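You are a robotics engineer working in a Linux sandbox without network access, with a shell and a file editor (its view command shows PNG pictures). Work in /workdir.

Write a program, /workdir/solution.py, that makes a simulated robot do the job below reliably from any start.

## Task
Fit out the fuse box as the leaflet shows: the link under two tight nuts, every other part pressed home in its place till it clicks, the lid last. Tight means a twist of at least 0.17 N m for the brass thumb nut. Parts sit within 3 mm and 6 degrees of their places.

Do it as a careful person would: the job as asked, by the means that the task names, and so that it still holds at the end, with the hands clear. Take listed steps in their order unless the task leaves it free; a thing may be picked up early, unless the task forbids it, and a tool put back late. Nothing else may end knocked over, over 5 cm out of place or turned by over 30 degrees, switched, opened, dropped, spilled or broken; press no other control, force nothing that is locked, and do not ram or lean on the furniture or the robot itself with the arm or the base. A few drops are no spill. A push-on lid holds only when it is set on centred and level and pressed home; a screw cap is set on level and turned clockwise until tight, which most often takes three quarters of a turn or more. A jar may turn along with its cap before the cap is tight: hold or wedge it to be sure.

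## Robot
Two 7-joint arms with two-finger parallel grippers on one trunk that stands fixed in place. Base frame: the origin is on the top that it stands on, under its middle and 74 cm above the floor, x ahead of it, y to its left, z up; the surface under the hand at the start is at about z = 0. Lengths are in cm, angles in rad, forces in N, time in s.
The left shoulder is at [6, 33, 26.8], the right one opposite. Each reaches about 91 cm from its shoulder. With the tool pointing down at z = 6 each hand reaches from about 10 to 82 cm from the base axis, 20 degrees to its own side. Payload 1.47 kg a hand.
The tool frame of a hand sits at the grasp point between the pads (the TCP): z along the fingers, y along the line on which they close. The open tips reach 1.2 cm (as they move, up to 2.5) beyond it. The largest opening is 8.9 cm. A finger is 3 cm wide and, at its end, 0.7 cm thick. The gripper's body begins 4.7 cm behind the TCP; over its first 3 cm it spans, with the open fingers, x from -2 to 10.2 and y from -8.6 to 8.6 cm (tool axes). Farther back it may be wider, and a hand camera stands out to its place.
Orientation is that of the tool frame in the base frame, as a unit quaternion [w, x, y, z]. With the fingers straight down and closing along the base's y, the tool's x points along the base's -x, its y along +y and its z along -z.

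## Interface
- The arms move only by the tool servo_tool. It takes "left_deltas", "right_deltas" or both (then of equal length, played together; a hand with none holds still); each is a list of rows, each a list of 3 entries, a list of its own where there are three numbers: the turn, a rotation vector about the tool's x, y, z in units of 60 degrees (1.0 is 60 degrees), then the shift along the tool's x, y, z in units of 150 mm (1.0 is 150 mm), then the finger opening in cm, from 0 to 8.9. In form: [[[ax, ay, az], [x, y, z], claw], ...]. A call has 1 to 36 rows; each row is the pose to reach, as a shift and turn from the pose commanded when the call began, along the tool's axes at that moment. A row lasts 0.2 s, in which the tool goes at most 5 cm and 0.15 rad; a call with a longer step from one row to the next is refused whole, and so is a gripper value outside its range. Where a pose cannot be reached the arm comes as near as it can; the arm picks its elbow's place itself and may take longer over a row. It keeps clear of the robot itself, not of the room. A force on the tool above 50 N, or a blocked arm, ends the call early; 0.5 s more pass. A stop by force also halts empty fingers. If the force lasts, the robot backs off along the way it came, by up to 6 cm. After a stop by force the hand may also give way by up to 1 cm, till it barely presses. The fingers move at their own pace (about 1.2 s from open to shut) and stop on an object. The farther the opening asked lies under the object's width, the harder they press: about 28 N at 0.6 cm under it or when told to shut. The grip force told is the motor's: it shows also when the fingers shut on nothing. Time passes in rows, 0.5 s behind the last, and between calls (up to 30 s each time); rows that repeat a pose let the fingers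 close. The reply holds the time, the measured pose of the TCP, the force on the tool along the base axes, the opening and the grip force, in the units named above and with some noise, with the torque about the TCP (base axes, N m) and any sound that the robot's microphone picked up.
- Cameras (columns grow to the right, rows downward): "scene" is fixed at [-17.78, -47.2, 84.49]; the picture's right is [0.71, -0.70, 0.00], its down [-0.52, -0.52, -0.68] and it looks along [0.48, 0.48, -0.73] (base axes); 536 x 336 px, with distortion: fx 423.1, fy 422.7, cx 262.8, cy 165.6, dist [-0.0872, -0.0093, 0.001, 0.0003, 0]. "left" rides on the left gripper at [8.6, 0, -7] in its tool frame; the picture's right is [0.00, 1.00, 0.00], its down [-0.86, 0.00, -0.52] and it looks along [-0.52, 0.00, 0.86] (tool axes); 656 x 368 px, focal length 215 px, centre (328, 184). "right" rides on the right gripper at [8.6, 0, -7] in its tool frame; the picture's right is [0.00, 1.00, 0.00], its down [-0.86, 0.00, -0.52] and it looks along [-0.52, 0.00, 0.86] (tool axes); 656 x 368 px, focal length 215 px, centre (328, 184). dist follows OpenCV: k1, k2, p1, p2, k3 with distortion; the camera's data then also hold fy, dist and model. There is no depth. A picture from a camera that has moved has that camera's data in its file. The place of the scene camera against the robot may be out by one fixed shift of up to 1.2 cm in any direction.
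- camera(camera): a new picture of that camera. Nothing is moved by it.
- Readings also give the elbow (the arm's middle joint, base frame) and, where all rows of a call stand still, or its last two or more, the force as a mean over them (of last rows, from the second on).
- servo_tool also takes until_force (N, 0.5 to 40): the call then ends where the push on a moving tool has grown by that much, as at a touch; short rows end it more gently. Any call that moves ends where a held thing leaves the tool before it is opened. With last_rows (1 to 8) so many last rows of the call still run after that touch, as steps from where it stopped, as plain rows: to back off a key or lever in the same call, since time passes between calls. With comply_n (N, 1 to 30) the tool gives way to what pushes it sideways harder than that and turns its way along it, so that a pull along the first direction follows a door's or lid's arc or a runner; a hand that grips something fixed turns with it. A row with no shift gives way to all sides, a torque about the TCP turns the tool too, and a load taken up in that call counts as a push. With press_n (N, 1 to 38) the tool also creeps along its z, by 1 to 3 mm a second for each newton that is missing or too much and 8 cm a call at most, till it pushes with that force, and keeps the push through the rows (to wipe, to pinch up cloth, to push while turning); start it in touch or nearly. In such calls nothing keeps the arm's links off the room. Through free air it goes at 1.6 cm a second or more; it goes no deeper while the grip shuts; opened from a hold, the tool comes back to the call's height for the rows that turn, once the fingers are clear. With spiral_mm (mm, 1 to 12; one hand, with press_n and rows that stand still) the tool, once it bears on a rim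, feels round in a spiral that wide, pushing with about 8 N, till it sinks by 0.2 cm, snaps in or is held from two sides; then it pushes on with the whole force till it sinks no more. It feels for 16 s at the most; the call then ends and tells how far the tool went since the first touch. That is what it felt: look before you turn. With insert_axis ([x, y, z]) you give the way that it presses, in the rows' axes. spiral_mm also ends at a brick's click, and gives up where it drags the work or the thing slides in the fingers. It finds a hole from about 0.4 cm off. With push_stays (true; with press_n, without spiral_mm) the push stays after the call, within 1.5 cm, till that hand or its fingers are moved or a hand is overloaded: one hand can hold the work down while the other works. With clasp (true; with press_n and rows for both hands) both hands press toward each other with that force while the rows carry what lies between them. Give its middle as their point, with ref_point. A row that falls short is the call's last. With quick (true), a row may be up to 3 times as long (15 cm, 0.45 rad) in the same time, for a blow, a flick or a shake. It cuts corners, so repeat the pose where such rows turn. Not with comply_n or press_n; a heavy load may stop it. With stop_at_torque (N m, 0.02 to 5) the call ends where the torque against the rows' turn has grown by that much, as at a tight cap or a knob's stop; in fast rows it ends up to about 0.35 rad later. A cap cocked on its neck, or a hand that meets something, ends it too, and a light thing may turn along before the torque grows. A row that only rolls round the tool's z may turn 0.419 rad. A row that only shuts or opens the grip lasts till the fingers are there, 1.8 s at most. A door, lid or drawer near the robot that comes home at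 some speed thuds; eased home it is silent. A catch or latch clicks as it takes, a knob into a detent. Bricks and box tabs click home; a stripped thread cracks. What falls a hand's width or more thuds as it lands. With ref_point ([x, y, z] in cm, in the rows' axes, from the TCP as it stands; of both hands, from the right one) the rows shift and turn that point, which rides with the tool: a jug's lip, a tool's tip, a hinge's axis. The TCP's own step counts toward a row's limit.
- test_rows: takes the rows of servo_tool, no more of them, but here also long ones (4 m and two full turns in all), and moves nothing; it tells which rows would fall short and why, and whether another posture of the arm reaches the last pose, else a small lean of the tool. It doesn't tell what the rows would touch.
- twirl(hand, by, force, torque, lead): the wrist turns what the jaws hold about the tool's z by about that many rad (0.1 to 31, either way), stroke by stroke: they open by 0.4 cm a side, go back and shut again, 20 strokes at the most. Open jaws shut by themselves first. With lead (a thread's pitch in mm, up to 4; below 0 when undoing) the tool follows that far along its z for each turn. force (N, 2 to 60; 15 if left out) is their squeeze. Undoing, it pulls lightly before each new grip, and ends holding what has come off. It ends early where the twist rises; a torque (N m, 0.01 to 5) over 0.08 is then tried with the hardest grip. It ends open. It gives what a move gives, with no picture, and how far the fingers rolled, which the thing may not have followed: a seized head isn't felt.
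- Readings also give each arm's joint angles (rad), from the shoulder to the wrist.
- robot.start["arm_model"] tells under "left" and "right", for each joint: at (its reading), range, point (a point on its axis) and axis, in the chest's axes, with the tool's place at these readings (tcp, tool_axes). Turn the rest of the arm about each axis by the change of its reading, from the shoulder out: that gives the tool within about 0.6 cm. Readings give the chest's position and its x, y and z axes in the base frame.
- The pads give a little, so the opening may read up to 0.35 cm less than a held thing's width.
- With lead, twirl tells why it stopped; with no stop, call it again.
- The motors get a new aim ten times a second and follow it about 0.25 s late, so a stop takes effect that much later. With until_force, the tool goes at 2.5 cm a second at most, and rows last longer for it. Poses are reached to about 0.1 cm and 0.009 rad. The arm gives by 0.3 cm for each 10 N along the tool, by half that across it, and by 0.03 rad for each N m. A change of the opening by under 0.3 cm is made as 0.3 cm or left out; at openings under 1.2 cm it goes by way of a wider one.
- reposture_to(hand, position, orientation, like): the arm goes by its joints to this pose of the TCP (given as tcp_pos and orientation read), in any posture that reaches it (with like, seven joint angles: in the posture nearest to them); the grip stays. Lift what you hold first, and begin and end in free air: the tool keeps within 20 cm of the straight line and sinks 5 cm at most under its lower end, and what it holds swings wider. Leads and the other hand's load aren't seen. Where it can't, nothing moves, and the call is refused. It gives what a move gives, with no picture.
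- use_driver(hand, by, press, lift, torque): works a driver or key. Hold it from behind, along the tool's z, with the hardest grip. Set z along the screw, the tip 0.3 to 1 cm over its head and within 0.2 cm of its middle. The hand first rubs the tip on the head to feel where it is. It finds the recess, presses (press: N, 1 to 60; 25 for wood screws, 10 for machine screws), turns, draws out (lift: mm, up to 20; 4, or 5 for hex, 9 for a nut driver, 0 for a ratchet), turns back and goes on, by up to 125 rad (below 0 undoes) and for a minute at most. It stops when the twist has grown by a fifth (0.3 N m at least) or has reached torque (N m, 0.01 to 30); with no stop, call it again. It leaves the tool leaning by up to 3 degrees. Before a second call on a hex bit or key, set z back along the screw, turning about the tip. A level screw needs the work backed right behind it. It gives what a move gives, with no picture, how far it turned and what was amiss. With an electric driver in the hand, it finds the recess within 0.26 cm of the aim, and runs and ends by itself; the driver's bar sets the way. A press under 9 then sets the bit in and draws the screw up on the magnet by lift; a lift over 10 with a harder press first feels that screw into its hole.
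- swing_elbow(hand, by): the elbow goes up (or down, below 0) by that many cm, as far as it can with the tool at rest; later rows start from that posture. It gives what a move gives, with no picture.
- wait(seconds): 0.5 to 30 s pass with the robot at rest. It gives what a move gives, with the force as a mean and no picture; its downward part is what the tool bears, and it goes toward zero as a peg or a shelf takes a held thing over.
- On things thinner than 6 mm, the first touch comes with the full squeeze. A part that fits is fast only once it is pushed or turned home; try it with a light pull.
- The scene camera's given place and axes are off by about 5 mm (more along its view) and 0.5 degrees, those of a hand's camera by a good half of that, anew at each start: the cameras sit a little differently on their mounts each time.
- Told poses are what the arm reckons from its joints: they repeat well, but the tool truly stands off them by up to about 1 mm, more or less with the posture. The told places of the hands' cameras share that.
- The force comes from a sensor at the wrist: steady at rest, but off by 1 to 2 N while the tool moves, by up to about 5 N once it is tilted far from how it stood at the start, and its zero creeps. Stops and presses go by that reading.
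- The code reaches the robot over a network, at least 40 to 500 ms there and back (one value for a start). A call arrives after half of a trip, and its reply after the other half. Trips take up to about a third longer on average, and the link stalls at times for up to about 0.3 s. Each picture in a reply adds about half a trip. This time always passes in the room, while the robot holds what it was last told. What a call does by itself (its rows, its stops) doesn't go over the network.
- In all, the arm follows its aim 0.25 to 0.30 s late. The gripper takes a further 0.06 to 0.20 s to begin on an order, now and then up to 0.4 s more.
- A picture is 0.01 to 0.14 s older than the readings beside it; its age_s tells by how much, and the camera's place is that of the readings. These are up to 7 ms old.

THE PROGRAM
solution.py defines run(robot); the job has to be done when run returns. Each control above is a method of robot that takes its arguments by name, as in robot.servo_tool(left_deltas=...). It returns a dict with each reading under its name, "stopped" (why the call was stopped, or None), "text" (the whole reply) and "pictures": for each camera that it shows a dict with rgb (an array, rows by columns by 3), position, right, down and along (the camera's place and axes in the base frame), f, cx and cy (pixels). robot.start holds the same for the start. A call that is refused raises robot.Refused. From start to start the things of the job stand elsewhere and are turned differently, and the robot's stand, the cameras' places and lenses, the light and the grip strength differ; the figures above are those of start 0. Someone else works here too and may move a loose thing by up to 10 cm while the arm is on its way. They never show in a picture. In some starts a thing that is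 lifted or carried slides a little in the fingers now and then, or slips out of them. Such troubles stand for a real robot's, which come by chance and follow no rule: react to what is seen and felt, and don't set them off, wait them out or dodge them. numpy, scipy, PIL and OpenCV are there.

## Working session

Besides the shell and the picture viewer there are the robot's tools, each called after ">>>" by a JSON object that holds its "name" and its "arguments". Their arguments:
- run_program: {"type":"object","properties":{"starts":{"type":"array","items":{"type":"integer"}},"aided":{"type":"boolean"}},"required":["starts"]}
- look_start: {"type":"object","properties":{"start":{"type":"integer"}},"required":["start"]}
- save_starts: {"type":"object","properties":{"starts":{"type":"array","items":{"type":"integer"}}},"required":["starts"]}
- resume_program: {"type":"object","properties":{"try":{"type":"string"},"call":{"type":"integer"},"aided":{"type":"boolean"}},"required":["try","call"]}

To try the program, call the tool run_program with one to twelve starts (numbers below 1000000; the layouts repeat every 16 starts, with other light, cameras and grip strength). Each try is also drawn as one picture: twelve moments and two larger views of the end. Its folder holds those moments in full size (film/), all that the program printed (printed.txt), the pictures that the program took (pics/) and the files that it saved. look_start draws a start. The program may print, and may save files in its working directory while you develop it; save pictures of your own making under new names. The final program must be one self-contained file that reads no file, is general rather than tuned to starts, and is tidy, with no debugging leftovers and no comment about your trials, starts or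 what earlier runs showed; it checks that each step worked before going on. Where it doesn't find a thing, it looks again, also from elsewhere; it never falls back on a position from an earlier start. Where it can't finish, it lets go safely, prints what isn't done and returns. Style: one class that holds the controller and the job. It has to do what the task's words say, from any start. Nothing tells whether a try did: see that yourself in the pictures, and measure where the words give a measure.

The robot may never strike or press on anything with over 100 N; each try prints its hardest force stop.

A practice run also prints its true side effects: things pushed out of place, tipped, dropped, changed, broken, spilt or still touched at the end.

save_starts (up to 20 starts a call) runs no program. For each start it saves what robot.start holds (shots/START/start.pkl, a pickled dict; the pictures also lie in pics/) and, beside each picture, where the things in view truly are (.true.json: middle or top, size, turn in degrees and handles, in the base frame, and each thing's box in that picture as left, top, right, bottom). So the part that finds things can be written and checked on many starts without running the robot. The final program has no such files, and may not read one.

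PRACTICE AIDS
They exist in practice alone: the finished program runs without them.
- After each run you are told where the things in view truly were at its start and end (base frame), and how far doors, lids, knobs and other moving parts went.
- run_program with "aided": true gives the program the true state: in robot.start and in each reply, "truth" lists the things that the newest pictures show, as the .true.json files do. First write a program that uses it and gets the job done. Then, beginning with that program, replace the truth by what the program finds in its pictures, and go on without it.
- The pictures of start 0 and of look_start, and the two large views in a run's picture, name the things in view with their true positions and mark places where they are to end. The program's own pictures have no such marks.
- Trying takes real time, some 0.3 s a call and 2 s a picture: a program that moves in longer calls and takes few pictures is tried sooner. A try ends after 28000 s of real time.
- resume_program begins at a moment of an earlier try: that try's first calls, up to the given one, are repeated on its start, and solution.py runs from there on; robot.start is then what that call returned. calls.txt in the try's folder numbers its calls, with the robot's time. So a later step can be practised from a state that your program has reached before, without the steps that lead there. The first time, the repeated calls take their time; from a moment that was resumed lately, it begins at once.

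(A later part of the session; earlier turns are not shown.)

View /workdir/v/m.png

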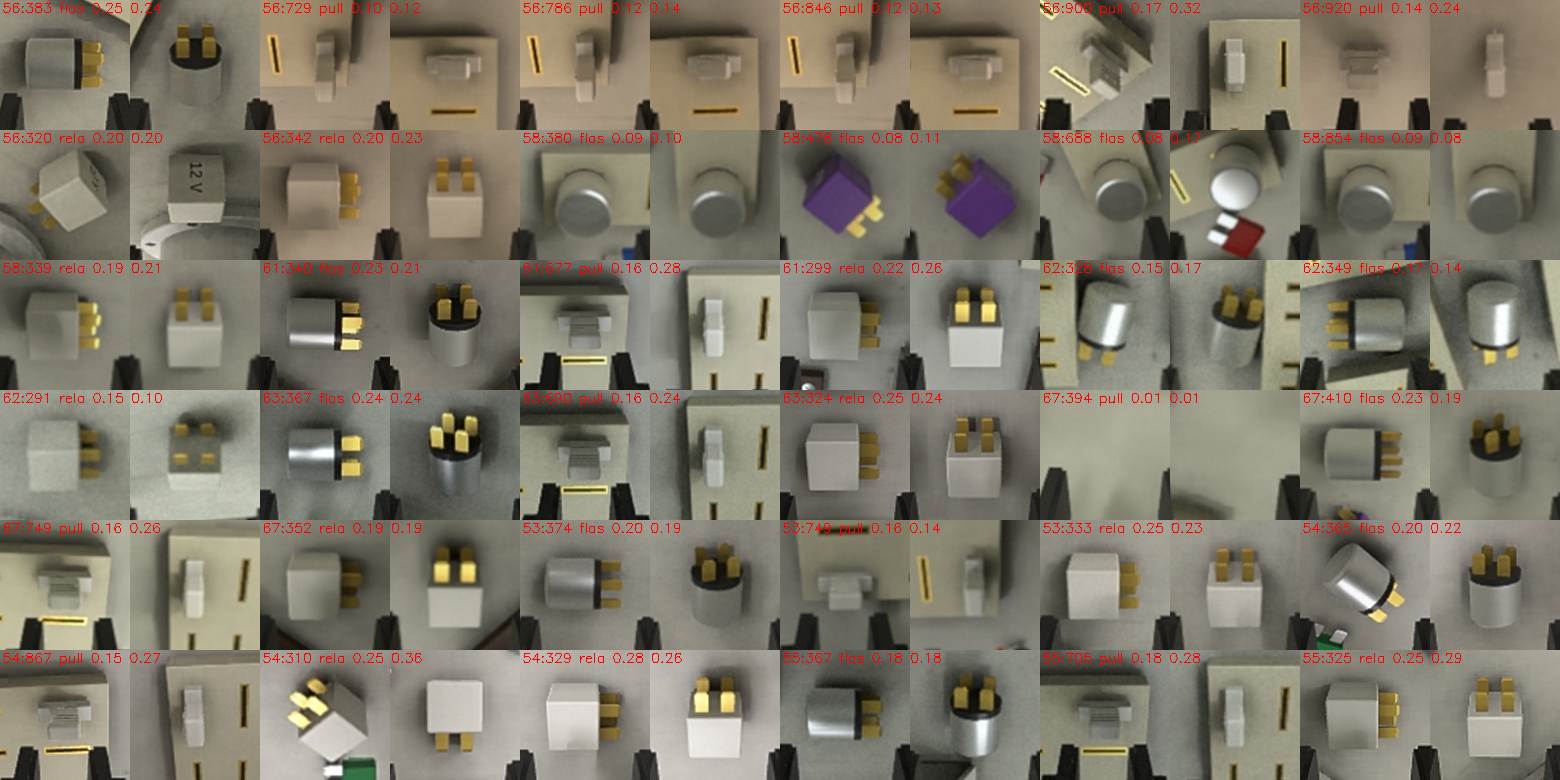

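```bash
cd /workdir && W=150 ./lg 031 67 160 215 | grep -v stroke; for s in 56 58 61 62 63 67; do grep -B4 " top " runs/031_start$s/log.txt | sed "s/{'stop_at_torque': np.float64(\(....\)[0-9]*)}/\1/" | awk '/stroke/{printf "%s/%s/%s/%s ",$4,$6,$7,$8} /top /{print "top",$4}'; done; grep -h -e "gate" -e pressed -e spiral -e pushed runs/031*/log.txt runs/028*/log.txt| awk '{printf "%s%s%s ", substr($3,1,2),$4,($5=="False"?"F":"")} END{print ""}' | fold -w 230
```

```text
[170 t495] top 0.04
[172 t500] SETBACK the nut lies where it can't be got at
[195 t564] spotted [('nut', [14.3, 29.8, 0.8], np.float64(0.16))] missing 0
[200 t576] review nut nut 0.15 0.15 [14.39 29.8 0.76] [-0. -0. -1.]
[200 t576] grasp nut left move 15.13 3.42 [15.88 29.59 3.02] [-0.58 0.08 -0.81]
[210 t595] aside nut [18.06 -5.04 1.59] [-0.42 0.42 -0.81] [0.08 0.22]
32.00/0.15/False/-0.08 16.00/{}/True/0.29 16.00/0.16/False/-0.10 16.00/{}/True/0.27 top -0.03
32.00/0.13/False/-0.07 16.00/{}/True/0.15 16.00/0.23/False/-0.11 16.00/{}/True/0.18 top -0.02
32.00/0.16/False/0.06 16.00/{}/True/0.01 16.00/0.19/False/-0.07 16.00/{}/True/-0.07 top 0.02
32.00/0.15/False/-0.13 16.00/{}/True/0.18 16.00/0.23/False/0.00 16.00/{}/True/0.15 top 0.05
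32.00/0.21/False/-0.07 16.00/{}/True/-0.03 16.00/0.25/False/-0.04 16.00/{}/True/-0.02 top -0.09
32.00/0.14/False/-0.02 16.00/{}/True/0.20 16.00/0.26/False/-0.07 16.00/{}/True/0.23 top 0.02
32.00/0.19/False/-0.06 16.00/{}/True/-0.01 16.00/0.28/False/-0.01 16.00/{}/True/0.06 top 0.01
32.00/0.15/False/0.08 16.00/{}/True/0.02 16.00/0.20/False/-0.05 16.00/{}/True/0.09 top -0.04
32.00/0.11/False/-0.10 16.00/{}/True/0.25 16.00/0.20/False/-0.03 16.00/{}/True/0.24 top -0.11
32.00/0.18/False/-0.17 16.00/{}/True/0.12 16.00/0.15/False/-0.14 16.00/{}/True/0.13 top -0.07
32.00/0.11/False/0.02 16.00/{}/True/0.22 16.00/0.17/False/-0.05 16.00/{}/True/0.33 top 0.04
32.00/0.14/False/-0.07 16.00/{}/True/-0.02 16.00/0.23/False/-0.08 16.00/{}/True/0.02 top -0.04
pr6 sp-0.15 ga0.37 pr-0.09 ga0.41 pr-0.09 ga-0.02 pr0.01F pu0.02 ga0.38 pr-0.06 ga0.78 pr0.25 ga0.40 pr-0.04 ga0.40 pr-0.07 ga0.43 pr-0.01 ga0.43 pr-0.05 ga0.38 pr-0.05 ga-0.01 pr-0.01 ga0.34 pr-0.12 ga0.40 pr-0.03 ga0.36 pr-0.08 
ga0.33 pr-0.11 ga0.35 pr-0.08 ga-0.04 pr-0.15 ga0.42 pr-0.11 ga0.40 pr-0.14 ga0.35 pr-0.21 ga0.37 pr-0.10 ga0.38 pr-0.12 ga0.50 pr-0.02 ga-0.00 pr-0.90 ga0.35 pr-0.12 ga0.42 pr-0.13 ga0.44 pr-0.04 ga0.37 pr-0.06 ga0.37 pr-0.13 ga0
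.41 pr-0.07 ga0.43 pr-0.05 ga-0.13 pr-0.13 ga0.47 pr-0.02 ga0.39 pr0.00 ga0.35 pr-0.15 ga0.36 pr-0.14 ga0.39 pr-0.08 ga-0.02 pr-0.17 ga0.61 pr0.08 ga0.38 pr-0.24 pr6 sp0.40 ga0.42 pr-0.11 ga0.37 pr-0.20 ga-0.08 pr-1.30 ga0.50 pr-0
.03 ga0.45 pr-0.12 ga0.34 pr-0.10 ga0.42 pr-0.03 ga0.38 pr-0.09 ga0.33 pr-0.17 ga0.42 pr-0.16 ga-0.21 pr-0.21 ga0.41 pr-0.06 ga0.42 pr-0.04 ga0.27 pr-0.20 ga0.26 pr-0.25 ga0.28 pr-0.25 ga-0.15 pr-0.15 pr6 sp0.54 pr6 sp0.52 ga0.43 
pr-0.09 ga0.45 pr-0.07 ga-0.11 pr-0.11 ga0.40 pr-0.06 ga0.41 pr-0.09 ga0.82 pr12 sp0.17 pr-0.28 ga0.24 pr-0.30 ga0.31 pr-0.16 ga0.22 pr-0.32 ga0.32 pr-0.17 ga-0.19 pr-0.19 ga0.33 pr-0.09 ga0.22 pr-0.28 ga0.29 pr-0.17 ga0.41 pr-0.0
2 ga0.29 pr-0.24 ga-0.15 pr-0.15 pr6 sp-0.13 pr6 sp0.62 ga0.40 pr-0.12 ga0.65 pr0.16 ga0.13 pr0.13 ga0.18 pr-0.33 ga0.46 pr-0.05 ga0.41 pr-0.07 ga0.37 pr-0.13 ga0.46 pr-0.02 ga0.43 pr-0.06 ga0.36 pr-0.13 ga-0.09 pr-0.08 ga0.36 pr-
0.10 ga0.42 pr-0.01 ga0.37 pr-0.02 ga0.41 pr-0.00 ga0.36 pr-0.14 ga-0.01 pr-0.12 pr6 sp0.48 ga0.46 pr-0.12 ga0.45 pr-0.09 ga-0.15 pr-1.33 ga0.62 pr-0.01 ga0.46 pr-0.15 ga0.38 pr-0.16 ga0.37 pr-0.13 ga0.28 pr-0.26 ga0.35 pr-0.13 ga
-0.06 pr-0.06 ga0.33 pr-0.14 ga0.37 pr-0.11 ga0.30 pr-0.26 ga0.30 pr-0.14 ga0.33 pr-0.24 ga0.34 pr-0.16 ga-0.11 pr-0.23 pr6 sp0.57 ga0.78 pr12 sp0.48 pr0.12 ga0.45 pr-0.16 ga-0.19 pr-0.19 ga0.46 pr-0.09 ga0.46 pr-0.14 ga0.36 pr-0.
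09 ga0.40 pr-0.04 ga0.41 pr-0.05 ga0.40 pr-0.13 ga0.36 pr-0.10 ga-0.16 pr-0.16 ga0.40 pr-0.10 ga0.36 pr-0.12 ga0.41 pr-0.08 ga0.45 pr-0.08 ga0.40 pr-0.12 ga-0.06 pr-0.19 
```

```bash
cd /workdir && for r in 031_start56 031_start61 031_start63 031_start67 028_start53 028_start54 028_start55; do echo == $r; grep -A12 "held flasher" runs/$r/log.txt | grep -e "held fl" -e " press" -e gate -e pushed -e "lower 5" | sed 's/  */ /g' | awk '/held/{h=$0;next} {if(h)print h; h=""; print} /pressed.*True|pushed/{exit}' | cut -c1-130; done
```

```text
== 031_start56
[407 t1103] held flasher 31.11 14.87 [0.22 0.68] [-0.12 -0.06 0.11] [-0. 1.89 0. ] ('err', [-0.05, -0.02, 0.18], 0)
[409 t1107] lower 5 0.61 [ 0.3 -0.2 -0.2] None None
[410 t1109] press 14 {} [34.99 2.91 7.87] [ 0.5 -1. 10.3] None
[410 t1109] gate -0.02
[411 t1112] press 28 {} [34.99 2.87 7.78] [-0.8 -0.3 27.6] snap
[412 t1113] press 1 {'comply_n': 1} [34.88 2.97 7.89] [ 1.7 -0.2 2.6] pop
[412 t1113] pressed 0.01 False
[418 t1125] press 36 {} [34.84 2.96 8.92] [ 0.6 1.2 35.4] snap
[418 t1125] pushed 0.02 True
== 031_start61
[364 t1065] held flasher 25.71 1.79 [0.21 0.7 ] [-0.2 0.04 0.22] [ 0. -6.49 -0. ] ('err', [0.01, 0.02, 0.14], 2)
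[366 t1070] lower 5 0.55 [-0.3 0.2 0.1] None None
[367 t1072] press 14 {} [39.72 8.02 8.03] [-0.8 -1.5 11.7] None
[367 t1072] gate -0.00
[368 t1075] press 28 {} [39.66 8. 7.12] [ 0. 0.3 21.5] snap
[369 t1077] press 1 {'comply_n': 1} [39.67 8.01 7.13] [0.6 0.4 3. ] None
[369 t1077] pressed -0.90 True
== 031_start63
[391 t1050] held flasher 18.24 0.99 [0.19 0.65] [-0.25 -0.08 0.39] [-0. -1.43 -0. ] ('err', [-0.04, 0.08, 0.14], 1)
[393 t1054] lower 5 0.58 [0. 0.4 0.3] None None
[394 t1056] press 14 {} [39.62 12.91 8.17] [ 0. 0.1 11. ] None
[394 t1056] gate -0.08
[395 t1058] press 28 {} [39.54 12.93 6.96] [-1. -0.2 21.4] snap
[396 t1060] press 1 {'comply_n': 1} [39.55 12.92 6.95] [ 2.2 -1.7 2.3] None
[396 t1060] pressed -1.30 True
== 031_start67
[432 t1181] held flasher 23.25 2.99 [0.18 0.64] [-0.02 -0.03 0.28] [-0. -2.91 0. ] ('err', [0.03, 0.01, 0.04], 1)
[434 t1185] lower 5 0.66 [ 0. -0.6 -0.2] None None
[435 t1187] press 14 {} [39.63 12.98 8.01] [ 1. -1.6 9.4] snap
[435 t1187] gate -0.11
[436 t1189] press 1 {'comply_n': 1} [39.63 12.98 8.01] [ 1.5 -1.6 2. ] None
[436 t1189] pressed -0.11 True
== 028_start53
[398 t1042] held flasher 14.70 -10.29 [0.16 0.49] [-0.21 0.1 0.19] [ 0. -5.17 -0. ] ('err', [-0.0, -0.02, 0.08], 1)
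[400 t1046] lower 5 0.63 [2.4 0.3 0.3] None None
[401 t1048] press 14 {} [39.82 2.91 7.86] [-1.4 0.6 12.6] snap
[401 t1048] gate 0.13
[402 t1050] press 1 {'comply_n': 1} [39.82 2.9 7.86] [0.6 1.1 2.7] None
[402 t1050] pressed 0.13 True
== 028_start54
[389 t1020] held flasher 15.07 -9.73 [0.19 0.56] [-0.22 0.05 0.23] [ 0. -1.74 -0. ] ('err', [-0.08, -0.01, 0.19], 1)
[391 t1024] lower 5 0.55 [-1.6 -0.4 -0.7] None None
[392 t1025] press 14 {} [ 39.74 -27.18 7.9 ] [-3.1 1.3 12. ] None
[392 t1025] gate -0.15
[393 t1028] press 28 {} [ 39.64 -27.16 6.72] [-1.3 -0.8 20.3] snap
[394 t1030] press 1 {'comply_n': 1} [ 39.64 -27.17 6.72] [-0.8 -1.8 3.1] None
[394 t1030] pressed -1.33 True
== 028_start55
[390 t1108] held flasher 21.61 -7.80 [0.23 0.55] [-0.33 0.08 0.28] [ 0. -2.63 -0. ] ('err', [0.0, -0.04, 0.15], 1)
[392 t1113] lower 5 0.62 [0.2 0.5 0.2] None None
[393 t1115] press 14 {} [39.78 22.76 7.85] [-0.2 0.5 10.4] snap
[393 t1115] gate -0.19
[394 t1117] press 1 {'comply_n': 1} [39.78 22.76 7.85] [-0.4 0.6 3.5] None
[394 t1117] pressed -0.19 True
```

```bash
cd /workdir && wc -l src/*.py && cat mk
```

```text
   363 src/a_geom.py
   115 src/b_models.py
   164 src/c_views.py
   361 src/d_fit.py
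   151 src/d_grasp.py
   270 src/e_motion.py
   195 src/f_look.py
   543 src/g_work.py
  2162 total
#!/usr/bin/env bash
cd /workdir; cat src/*.py "$@" > solution.py; python3 -m py_compile solution.py && wc -l solution.py
```

```bash
cd /workdir && sed -n 1,520p src/g_work.py
```

```text
    # ---- picking up

    def failures_at(self, thing):
        return [failed for failed in self.failed_grasps if np.linalg.norm(failed[1][:3, 3] - thing.middle) < 4]

    def plan_grasp(self, thing, step=None, hands=HANDS, near=None, without=()):
        """The best grasp of a thing for a step (without one: only to move it), or None.

        A grasp near to a given tool pose is preferred, and those that have failed are shunned.
        """
        if thing.kind == "flasher" and thing.pose[2, 2] < -0.9:
            thing.pose = axes(thing.pose[:3, 2], self.box[:3, 0], thing.pose[:3, 3])
        solids, best = self.obstacles(thing, *without), None
        failed = self.failures_at(thing)
        bulks = {hand: self.parked_bulk(OTHER[hand]) for hand in hands}
        setting = {hand: self.best_seat(hand, step, top_grip(thing.shape))[0] if step else np.inf for hand in HANDS}
        for grasp in grasps(thing, solids + KEEP_OUT):
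            if best is not None and grasp.cost + 0.3 > best.cost:
                break
            for hand in hands:
                onward = {"set": setting[hand], "pass": setting[OTHER[hand]], "move": 0.0}[grasp.use]
                cost = grasp.cost + min(onward, MOVING) + abs(thing.middle[1] - 33 * SIDE[hand]) / 60
                for other, tool in failed:
                    alike = (np.abs(np.diag(tool[:3, :3].T @ grasp.tool[:3, :3])) > 0.97).all()
                    cost += 2 * alike + (other == hand) * (0.5 + 2 * within(grasp.tool, tool, 1.5, 10))
                cost += 0.7 * (near is not None and not within(grasp.tool, near, 3.0, 25.0))
                for back in (0, 7):
                    if cost < (best.cost if best else np.inf):
                        angles = self.posture(hand, grasp.tool @ shift(z=-back))
                        things, own = (-1, -1) if angles is None else self.arm_room(
                            hand, angles, body_spheres(grasp.opening), solids, bulks[hand])
                        cost += np.inf if things < 0.2 or own < 0.3 else 1.5 * max(0.0, 2.5 - own) + strain(angles)
                if cost < (best.cost if best else np.inf):
                    use = grasp.use if onward < MOVING else "move"
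                    best = SimpleNamespace(**{**vars(grasp), "cost": cost, "hand": hand, "use": use})
        return best

    def best_grasp(self, things, step=None):
        """The cheapest grasp of any of the things, with that thing; None if there is none."""
        plans = [(self.plan_grasp(thing, step), thing) for thing in things]
        return min((plan for plan in plans if plan[0]), key=lambda plan: plan[0].cost, default=None)

    def on_box(self, thing):
        x, y, z = place(inverse(self.box), thing.middle)
        return abs(x) < 8 and abs(y) < 11 and z > 3.3

    def fetch(self, step):
        """Pick up a thing for a step, or else make room for that; what has fallen onto the box goes first."""
        things = ([thing for thing in self.loose if self.on_box(thing)][:1]
                  or [thing for thing in self.loose if thing.kind == step.kind])
        step = step if things[0].kind == step.kind else None
        grasp, thing = self.best_grasp(things, step) or (None, things[0])
        if grasp and len(self.failures_at(thing)) < 3:
            return self.pick(grasp, thing, step)
        if not thing.reviewed:
            return self.inspect(thing)
        near = [other for other in self.loose if other is not thing and len(self.failures_at(other)) < 3
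                and clearance(thing.middle[None], moved([other.shape.hull], other.pose))[0] < 4.5]
        neighbour = near and self.plan_grasp(thing, without=near) and self.best_grasp(near)
        if neighbour:
            return self.pick(*neighbour)
        drag = self.plan_drag(thing)
        if drag:
            return self.drag(thing, *drag)
        if grasp:
            return self.pick(grasp, thing, step)
        self.loose.remove(thing)
        self.last_seen = thing.middle
        raise Setback(f"the {thing.kind} lies where it can't be got at")

    def pick(self, grasp, thing, step=None):
        """Take a thing after a close look."""
        hand = grasp.hand
        self.park(OTHER[hand])
        self.failed_grasps.append((hand, grasp.tool))
        self.grip(hand, WIDE if thing.kind == "lid" else grasp.opening)
        view = self.view_of(hand, thing.middle, 27 if thing.kind == "lid" else 16,
                            heading(grasp.tool) + np.array([90, -90, 135, -135, 180, 55, -55]))
        views = [view] if view else []
        for _ in range(3):
            hover = grasp.tool @ shift(z=-7)
            self.travel(hand, hover)
            views = views[-2:] + [self.picture(hand)]
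            self.failed_grasps.pop()
            thing = self.review(thing, views)
            grasp = self.plan_grasp(thing, step, [hand], grasp.tool)
            if grasp is None:
                raise Setback(f"the {hand} hand can't grip the {thing.kind}")
            self.failed_grasps.append((hand, grasp.tool))
            if within(grasp.tool @ shift(z=-7), hover, 3.0, 25.0):
                break
        self.note("grasp", thing.kind, hand, grasp.use, grasp.cost, grasp.opening, grasp.tool[:3, 3], grasp.tool[:3, 2])
        self.claw[hand] = grasp.opening
        self.travel(hand, grasp.tool @ shift(z=-7))
        self.move(hand, grasp.tool @ shift(z=-3.2), 2.0, until_force=12)
        self.move(hand, grasp.tool, 0.5, until_force=7)
        planned = top_grip(thing.shape) if thing.kind == "nut" and grasp.use == "set" else grasp.grip
        self.take(hand, thing, planned, grasp.width, grasp.use)
        self.loose.remove(thing)
        self.follow(hand, line(grasp.tool, shift(z=2) @ grasp.tool, 0.7) + line(shift(z=2) @ grasp.tool, hover, 3.0))
        self.failed_grasps.pop()

    def take(self, hand, thing, grip, width, use):
        """Close the fingers on a thing; the pads centre and square it."""
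        self.grip(hand, max(0.0, width - 1.2))
        self.note("closed", self.opening(hand), self.force(hand), self.readings[hand + "_gripper_force"])
        if abs(self.opening(hand) - width) > 0.35:
            raise Setback(f"the {thing.kind} isn't between the pads of the {hand} hand")
        miss = place(inverse(self.tool(hand)), thing.middle) - place(inverse(grip), thing.shape.middle)
        self.held[hand] = Held(thing.kind, shift(*miss * (1, 0, 1)) @ inverse(grip), self.opening(hand), use)

    def let_go(self, hand, slack, back):
        """Open the fingers a little and draw back along them."""
        self.held[hand] = None
        self.grip(hand, min(WIDE, self.opening(hand) + slack))
        self.glide(hand, self.tool(hand) @ shift(z=-back), 1.5)

    def plan_drag(self, thing):
        """The hand, its pose on a thing's top and the shift that draws the thing farthest into the open."""
        body = place(thing.pose, thing.shape.solids[0].corners)
        top = np.r_[body.mean(0)[:2], body[:, 2].max()]
        cloud = place(thing.pose, thing.shape.faces[:, :3])
        cloud = cloud[cloud[:, 2] > min(cloud[:, 2].min() + 0.7, body[:, 2].mean())]
        solids = self.obstacles(thing)
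        taller = moved(KEEP_OUT, shift(z=-3.1)) + ROBOT_SOLIDS + [solid for solid in solids if solid.corners[:, 2].max() > cloud[:, 2].min()]
        least, ways = min(0.0, clearance(cloud, taller).min()) - 0.15, []
        for angle in range(0, 360, 15):
            for way in np.outer(np.arange(0.5, 7.1, 0.5), turn(Z, angle)[:3, 0]):
                if clearance(cloud + way, taller).min() < least:
                    break
                if np.linalg.norm(way) > 1.2:
                    room = min(4.0, clearance((body.mean(0) + way)[None], taller)[0])
                    ways.append((0.1 * np.linalg.norm(way) - room, way))
        for (_, way), hand, yaw, pitch in itertools.product(
                sorted(ways, key=first)[:20], sorted(HANDS, key=lambda hand: hand != nearest_hand(top)),
                range(0, 360, 30), (0, 25, -25)):
            tool = upright(top, yaw, pitch) @ shift(np.sign(pitch) * PAD, 0, -tip_reach(0.0))
            if all(hand_room(shift(*share * way) @ tool, (0.0,), solids) > 0.05 for share in np.linspace(0, 1, 5)) and all(
                    self.reach(hand, end, -0.3, self.parked_bulk(OTHER[hand])) is not None
                    for end in (shift(z=6) @ tool, shift(*way) @ shift(z=1) @ tool)):
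                return hand, tool, way
        return None

    def drag(self, thing, hand, tool, way):
        """Draw a thing that can't be gripped into the open, with the shut fingers resting on it."""
        self.note("drag", thing.kind, thing.middle, hand, way, tool[:3, 2])
        self.failed_grasps, self.last_seen = [], thing.middle
        self.park(OTHER[hand])
        self.grip(hand, 0.0)
        self.travel(hand, shift(z=6) @ tool)
        self.loose.remove(thing)
        self.move(hand, shift(z=1.2) @ tool, 2.0, until_force=8)
        self.glide(hand, shift(z=-0.8) @ tool, 0.2, until_force=3)
        self.glide(hand, shift(z=-0.15) @ self.tool(hand))
        self.glide(hand, shift(*way) @ self.commanded(hand), 0.4, until_force=10)
        self.note("dragged", self.tool(hand)[:3, 3] - tool[:3, 3], self.force(hand), self.readings["stopped"])
        self.last_seen = self.tool(hand)[:3, 3]
        self.move(hand, shift(z=5) @ self.tool(hand))

    def free_spots(self, model):
        """Spots on the table for laying a part down, the best first."""
        spots = level_grid(shift(32, self.box[1, 3], 0.4), 18, 40, 2.0).reshape(-1, 3)
        room = clearance(spots, self.obstacles() + ROBOT_SOLIDS) - np.linalg.norm(model.size[:2]) / 2
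        costs = (np.hypot(spots[:, 0] - 24, spots[:, 1] - np.clip(spots[:, 1], -12, 12)) + 12 * np.maximum(0, 5.5 - room)
                 + 5 * np.maximum(0, 27 - np.hypot(spots[:, 0] - 6, np.abs(spots[:, 1]) - 33)))
        return spots[np.argsort(costs)[:40]] * (1, 1, 0)

    def laying_poses(self, hand):
        """Tool poses that bring what a hand holds onto a free spot, turned so that it's easier to take."""
        held, bulk = self.held[hand], self.parked_bulk(OTHER[hand])
        fingers = hand_spheres(round(min(WIDE, held.width + 1.2), 1))
        spots = self.free_spots(held.shape)
        for _, pitch in laying_pitches(held.kind, inverse(held.pose))[:6]:
            tool = upright((0, 0, 0), 0, pitch)
            spheres = carried(tool, fingers)
            lowest = min(place(tool @ held.pose, held.shape.faces[:, :3])[:, 2].min() + 0.15,
                         (spheres[:, 2] - spheres[:, 3]).min() - 0.08)
            tool = shift(*-place(tool, held.middle)[:2], -lowest) @ tool
            for spot, yaw in itertools.product(spots, range(0, 360, 45)):
                laid = shift(*spot) @ turn(Z, yaw) @ tool
                postures = (self.reach(hand, frame, margin, bulk) for frame, margin in (
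                    (shift(z=0.6) @ laid, 0.2), (shift(z=7) @ laid, 1.0), (shift(z=2) @ laid @ shift(z=-6), 0.5)))
                if all(angles is not None and strain(angles) < 0.3 for angles in postures):
                    yield laid

    def put_aside(self, hand):
        """Lay what a hand holds on a free spot of the table."""
        held = self.held[hand]
        self.park(OTHER[hand])
        for tool in itertools.islice(self.laying_poses(hand), 0, 30, 5):
            with contextlib.suppress(NoWay):
                self.travel(hand, shift(z=7) @ tool)
                self.move(hand, shift(z=1.2) @ tool, 2.0)
                break
        else:
            raise Setback(f"there is no free spot for the {held.kind}")
        self.glide(hand, tool, 0.25, until_force=4)
        frame = self.tool(hand) @ held.pose
        rest = levelled(held.shape, frame)
        self.note("aside", held.kind, frame[:3, 3], tool[:3, 2], gap(frame, rest))
        self.loose.append(Thing(held.kind, rest))
        self.let_go(hand, 1.2, 6)

    # ---- passing a part to the other hand

    def meeting(self, giver):
        """Where the hands can meet: the part's pose, and the taking hand's grip on it."""
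        taker, held = OTHER[giver], self.held[giver]
        grip = inverse(held.pose)
        turns = taking_spins(held.shape, grip, self.opening(giver) + 0.1) or (0, 180)
        inward = axes(grip[:3, 2] + Z, Z - grip[:3, 2])
        spots = [(x, y, z) for z in (10, 13, 17) for x in (21, 25) for y in (0, 6, -6)]
        bulks = {hand: self.parked_bulk(OTHER[hand]) for hand in HANDS}
        for spot, tilt, lean, spin in itertools.product(spots, (30, 45), (0, 15, -15), turns):
            frame = shift(*spot) @ turn(Y, tilt) @ turn(X, lean) @ axes(-Z, Y * SIDE[giver]) @ inverse(inward)
            take = top_grip(held.shape, spin)
            postures = (self.reach(hand, frame @ tool @ shift(z=-back), 2.0, bulks[hand])
                        for hand, tool in ((giver, grip), (taker, take)) for back in (0, 9))
            if all(angles is not None and strain(angles) < 0.2 for angles in postures):
                return frame, take
        raise Setback(f"the hands can't meet to pass the {held.kind}")

    def hand_over(self, giver):
        taker, held = OTHER[giver], self.held[giver]
        self.park(taker)
        frame, grip = self.meeting(giver)
        self.travel(giver, frame @ inverse(held.pose))
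        self.grip(taker, hold_width(held.shape) + 1.3)
        self.travel(taker, frame @ grip @ shift(z=-9))
        self.measure_held(giver, self.picture(taker))
        if gap(frame, self.tool(giver) @ held.pose)[1] > 20:
            raise Setback(f"the {held.kind} sits turned in the {giver} hand")
        frame = self.tool(giver) @ held.pose
        self.move(taker, frame @ grip @ shift(z=-2.5), 2.0)
        self.move(taker, frame @ grip, 0.5, until_force=6)
        self.take(taker, Thing(held.kind, frame), grip, hold_width(held.shape), "set")
        self.let_go(giver, 1.2, 6)

    # ---- setting parts in

    def best_seat(self, hand, step, grip):
        """The cost for a hand of setting in a part with that grip, and the seat turned the better way round."""
        options, bulk = [(np.inf, None)], self.parked_bulk(OTHER[hand])
        for spin in (0, 180):
            seat = self.box @ step.seat @ turn(Z, spin)
            postures = [self.reach(hand, shift(z=up) @ seat @ grip, -9, bulk) for up in (0, 5)]
            if all(angles is not None for angles in postures):
                options.append((strain(postures[0]) + abs(postures[0][6]) / 10, seat))
        return min(options, key=first)

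    def hover_over(self, hand, step, height):
        """Bring the held part over its place; gives its seat, turned as it will go in."""
        held = self.held[hand]
        seat = self.best_seat(hand, step, inverse(held.pose))[1]
        if seat is None:
            raise Setback(f"the {hand} hand can't reach the place of the {held.kind}")
        self.park(OTHER[hand])
        self.travel(hand, shift(z=height) @ seat @ inverse(held.pose))
        view = self.side_view(hand) if held.kind != "nut" else None
        if view:
            self.measure_held(hand, view)
        return seat

    def height(self, hand, seat):
        """How far the held part stands over its seat."""
        return (self.tool(hand) @ self.held[hand].pose)[2, 3] - seat[2, 3]

    def lower(self, hand, seat, height, force, step=0.2):
        self.glide(hand, shift(z=height) @ seat @ inverse(self.held[hand].pose), step, until_force=force)
        self.note("lower", force, self.height(hand, seat), self.force(hand), self.readings.get("heard"), str(self.readings["stopped"])[:17])
        return self.height(hand, seat)

    def press(self, hand, force, rows=8, **options):
        """Push straight down with a force; the hand gives way to the sides, so that pins don't jam."""
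        self.aim[hand] = None
        self.stand(hand, rows, press_n=force, insert_axis=(-self.tool(hand)[2, :3]).tolist(),
                   **(options or {"comply_n": 1.5}))
        self.note("press", force, options, self.tool(hand)[:3, 3], self.force(hand), self.readings.get("heard"))

    def ease_off(self, hand):
        self.press(hand, 1, 6, comply_n=1)

    def feel_for_hole(self, hand, seat, height, force):
        """Start anew from over the seat and feel round for the opening; gives the height that the part gets to."""
        self.ease_off(hand)
        self.move(hand, shift(z=0.6) @ self.tool(hand))
        self.lower(hand, seat, height + 0.6, 6)
        self.lower(hand, seat, height - 0.4, 3)
        self.press(hand, force, 2, spiral_mm=5)
        self.note("spiral", self.height(hand, seat), self.readings["stopped"])
        return self.height(hand, seat)

    def plug_in(self, hand, step):
        """Find the socket with the part's pins, and push the part home till it clicks."""
        seat = self.hover_over(hand, step, 5.0 if step.kind == "lid" else 3.0)
        self.clicked = False
        self.lower(hand, seat, 1.8, 6, 0.7)
        self.lower(hand, seat, 0.6, 5)
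        height = self.height(hand, seat)
        if height < 1.6:
            self.press(hand, 14, 6)
            height = self.height(hand, seat)
        self.note("gate", height)
        if height > 1.6 or height > 0.78 and self.feel_for_hole(hand, seat, 1.1, 12) > 0.8:
            self.ease_off(hand)
            self.last_seen = seat[:3, 3]
            raise Setback(f"the {step.kind} doesn't go into its place")
        if not self.clicked:
            self.press(hand, 28)
        self.ease_off(hand)
        self.note("pressed", self.height(hand, seat), self.clicked)
        self.let_go(hand, 0.7, 4)
        if not self.clicked:
            self.push_home(hand, step, seat)

    def push_home(self, hand, step, seat):
        """Push on the top of a part that stands in its socket, with the fingers shut."""
        top = axes(-Z, self.tool(hand)[:3, 0], seat[:3, 3] + tip_reach(0.0) * Z)
        self.last_seen = seat[:3, 3]
        self.grip(hand, 0.0)
        self.move(hand, shift(z=1.5) @ top)
        self.glide(hand, top, 0.2, until_force=5)
        self.press(hand, 36, 12)
        self.note("pushed", self.tool(hand)[2, 3] - top[2, 3], self.clicked)
        self.glide(hand, shift(z=5) @ self.tool(hand))
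        if not self.clicked:
            raise Setback(f"the {step.kind} didn't click home")

    def is_caught(self, hand):
        """Whether a stud stops the held part both ways when it's pushed gently to the sides."""
        start = self.tool(hand)
        for side in (1, -1):
            free = self.glide(hand, start @ shift(0.7 * side), 0.12, until_force=3.5)
            self.note("wiggle", free, (inverse(start) @ self.tool(hand))[:3, 3], self.force(hand))
            self.glide(hand, start, 0.3)
            if free:
                return False
        return True

    def slip_on(self, hand, step, rest):
        """Lower a part over the studs till it rests at that height over its seat; gives the seat."""
        seat = self.hover_over(hand, step, 3.3)
        self.lower(hand, seat, 2.1, 5, 0.7)
        height = self.lower(hand, seat, rest - 0.6, 4)
        if height > rest + 0.25:
            self.feel_for_hole(hand, seat, height, 6)
            self.ease_off(hand)
        if self.height(hand, seat) > rest + 0.6 or not self.is_caught(hand):
            self.held[hand].setbacks += 1
            raise Setback(f"the {step.kind} doesn't slip onto its stud")
        return seat

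    def lay_link(self, hand, step):
        self.slip_on(hand, step, 0.0)
        self.let_go(hand, 0.8, 5)

    def screw_on(self, hand, step):
        """Slip a nut onto its stud and spin it down for as long as it stands over the link's body."""
        seat = self.slip_on(hand, step, 0.55)
        self.held[hand], self.threaded[step] = None, hand
        self.grip(hand, NUT + 0.8)
        self.move(hand, shift(*seat[:2, 3], seat[2, 3] + 2.5) @ axes(-Z, self.tool(hand)[:3, 0]), 0.5)
        self.aim[hand] = None
        self.call("twirl", hand=hand, by=14.5, force=15)
        self.note("twirl", self.tool(hand)[:3, 3], self.opening(hand), self.readings["text"][-60:].replace("\n", " "))
        self.grip(hand, NUT + 0.9)
        self.move(hand, shift(z=2.5) @ self.tool(hand))

    def turning_cost(self, hand, tool):
        """How awkward it is for a hand to swing to and fro about an upright tool pose."""
        postures = [self.reach(hand, tool @ turn(Z, angle), -9, self.parked_bulk(OTHER[hand])) for angle in (SWING, -SWING)]
        return sum(9.0 if angles is None else abs(angles[6]) for angles in postures)

    def tighten(self, hand, step):
        """Turn a nut home in short strokes, with the pads set off so that they miss the link's body."""
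        top = (self.box @ step.seat)[:3, 3]
        away = unit(top - place(self.box, (*np.mean(STUDS, axis=0), top[2])))
        frames = [axes(-Z, sign * away, away + tip_reach(NUT) * Z) for sign in (1, -1)]
        start = min(frames, key=lambda frame: self.turning_cost(hand, shift(*top) @ frame))

        def at(angle, height=-1.0):
            return shift(*top) @ turn(Z, angle) @ shift(z=height) @ start

        def twist():
            """The torque on the hand about the stud."""
            return self.readings[hand + "_moment"][2] + np.cross(self.tool(hand)[:3, 3] - top, self.force(hand))[2] / 100

        def centre():
            """Shut pads stand evenly about the stud, which tells where it truly is."""
            tool = self.tool(hand)
            top[:] += 0.4 * tool[:3, 1] * (tool[:3, 1] @ (tool[:3, 3] - top))

        def lost(what):
            del self.threaded[step]
            self.last_seen = top
            return Setback(what)

        def stroke(swing, torque=None):
            """Grip anew and turn from that angle to its opposite; tells whether the twist rose to that torque."""
            now = np.degrees(rotation_vector(self.commanded(hand) @ inverse(start))[2])
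            path = [self.commanded(hand)] + [at(angle) for angle in np.linspace(now, swing, 10)[1:]] + [at(swing)]
            if not self.follow(hand, path, [NUT + 0.8] * 10 + [NUT - 1.2]):
                raise Setback("the fingers have met something beside the nut")
            if abs(self.opening(hand) - NUT) > 0.4:
                raise lost("the nut isn't on its stud")
            centre()
            options = {"stop_at_torque": max(0.05, torque - (twist() - zero))} if torque else {}
            free = self.follow(hand, [at(angle) for angle in np.linspace(swing, -swing, 12)[1:]], **options)
            self.note("stroke", swing, torque, options, free, twist() - zero, self.force(hand), top - (self.box @ step.seat)[:3, 3])
            if free:
                centre()
            return not free

        def holds():
            """Pull the nut tight as far as the pads carry; tells whether it then stands up to more than is asked."""
            stroke(SWING / 2)
            return stroke(SWING / 2, TIGHT)

        self.park(OTHER[hand])
        self.claw[hand] = NUT + 0.9
        self.travel(hand, at(0, 4.0))
        self.move(hand, at(0, 1.8))
        if not self.glide(hand, at(0), 0.4, until_force=6):
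            raise lost("the fingers don't get down beside the nut")
        self.stand(hand, 4)
        zero = twist()
        if not any(stroke(SWING, 0.17) and holds() for _ in range(48)):
            raise Setback("the nut doesn't get tight")
        stroke(SWING / 2)
        self.grip(hand, NUT + 0.8)
        self.move(hand, at(0, 1.2))
        self.grip(hand, 0.0)
        self.glide(hand, at(0, -0.5), 0.15, until_force=4)
        proud = self.tool(hand)[2, 3] - tip_reach(0.0) - top[2]
        self.note("top", proud)
        self.move(hand, at(0, 5.0))
        if proud > 0.2:
            raise Setback("the nut has jammed above the link")

    # ---- the steps in their order

    def take_stock(self, step):
        """Tells whether a nut that was thought loose stands on its stud, so that only turning it is left."""
        seat = self.box @ step.seat
        for thing in self.loose:
            if thing.kind == step.kind == "nut" and thing.pose[2, 2] < -0.9 and np.linalg.norm(
                    (thing.pose[:3, 3] - seat[:3, 3]) / (0.35, 0.35, 0.9)) < 1:
                self.loose.remove(thing)
                self.threaded[step] = min(HANDS, key=lambda hand: self.best_seat(hand, step, top_grip(thing.shape))[0])
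                return True
        return False

    def advance(self, step):
        """Make the next move toward a step; tells whether the step is done."""
        hand = next((hand for hand in HANDS if self.held[hand]), None)
        if step in self.threaded:
            self.tighten(self.threaded[step], step)
            return True
        if hand is None:
            if self.last_seen is not None or not any(thing.kind == step.kind for thing in self.loose):
                self.search(step.kind, self.setbacks)
            if not self.take_stock(step):
                self.fetch(step)
        elif self.held[hand].use == "move" or self.held[hand].kind != step.kind or self.held[hand].setbacks > 1:
            self.put_aside(hand)
        elif self.held[hand].use == "pass":
            self.hand_over(hand)
        elif step.kind == "nut":
            self.screw_on(hand, step)
        else:
            (self.lay_link if step.kind == "link" else self.plug_in)(hand, step)
            return True
        return False

    def recover(self):
        """After a setback, draw the empty hands back from things and lift what is held."""
        for hand in sorted(HANDS, key=lambda hand: self.held[hand] is not None):
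            self.aim[hand] = None
            tool = self.tool(hand)
            low = room_left(carried(tool, self.load_spheres(hand)), self.obstacles() + [TABLE]) < 3
            if self.held[hand]:
                self.held[hand].setbacks += 1
                if low:
                    self.glide(hand, shift(z=4) @ tool, 1.0)
            elif low or gap(tool, self.tool(OTHER[hand]))[0] < 8:
                self.grip(hand, min(WIDE, self.opening(hand) + 0.8 * (self.opening(hand) > self.claw[hand] + 0.2)))
                self.glide(hand, tool @ shift(z=-6), 1.5)

    def try_to(self, action, *arguments):
        """The result of an action; None after a setback, from which the hands have then drawn back."""
        try:
            return action(*arguments)
        except Exception as setback:
            self.note("SETBACK", setback if isinstance(setback, Setback) else __import__("traceback").format_exc())
            self.setbacks += 1
            with contextlib.suppress(Setback):
                self.recover()
        return None

    def fit(self, step):
        """Do one step of the leaflet, unless setbacks keep coming."""
        self.setbacks = 0
        for _ in range(36):
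            if self.try_to(self.advance, step):
                self.seated.append(Thing(step.kind, self.box @ step.seat))
                self.todo.remove(step)
                self.last_seen = None
                self.save()
                return
            if self.setbacks > 9:
                return

    def set_down(self, hand):
        """Lower what a hand holds till it touches something, and let go."""
        self.glide(hand, shift(z=-self.tool(hand)[2, 3]) @ self.tool(hand), 0.5, until_force=4)
        self.let_go(hand, 1.2, 6)

    def finish(self):
        """Lay down what is still held, take the hands away and tell what isn't done."""
        for hand in HANDS * 3:
```

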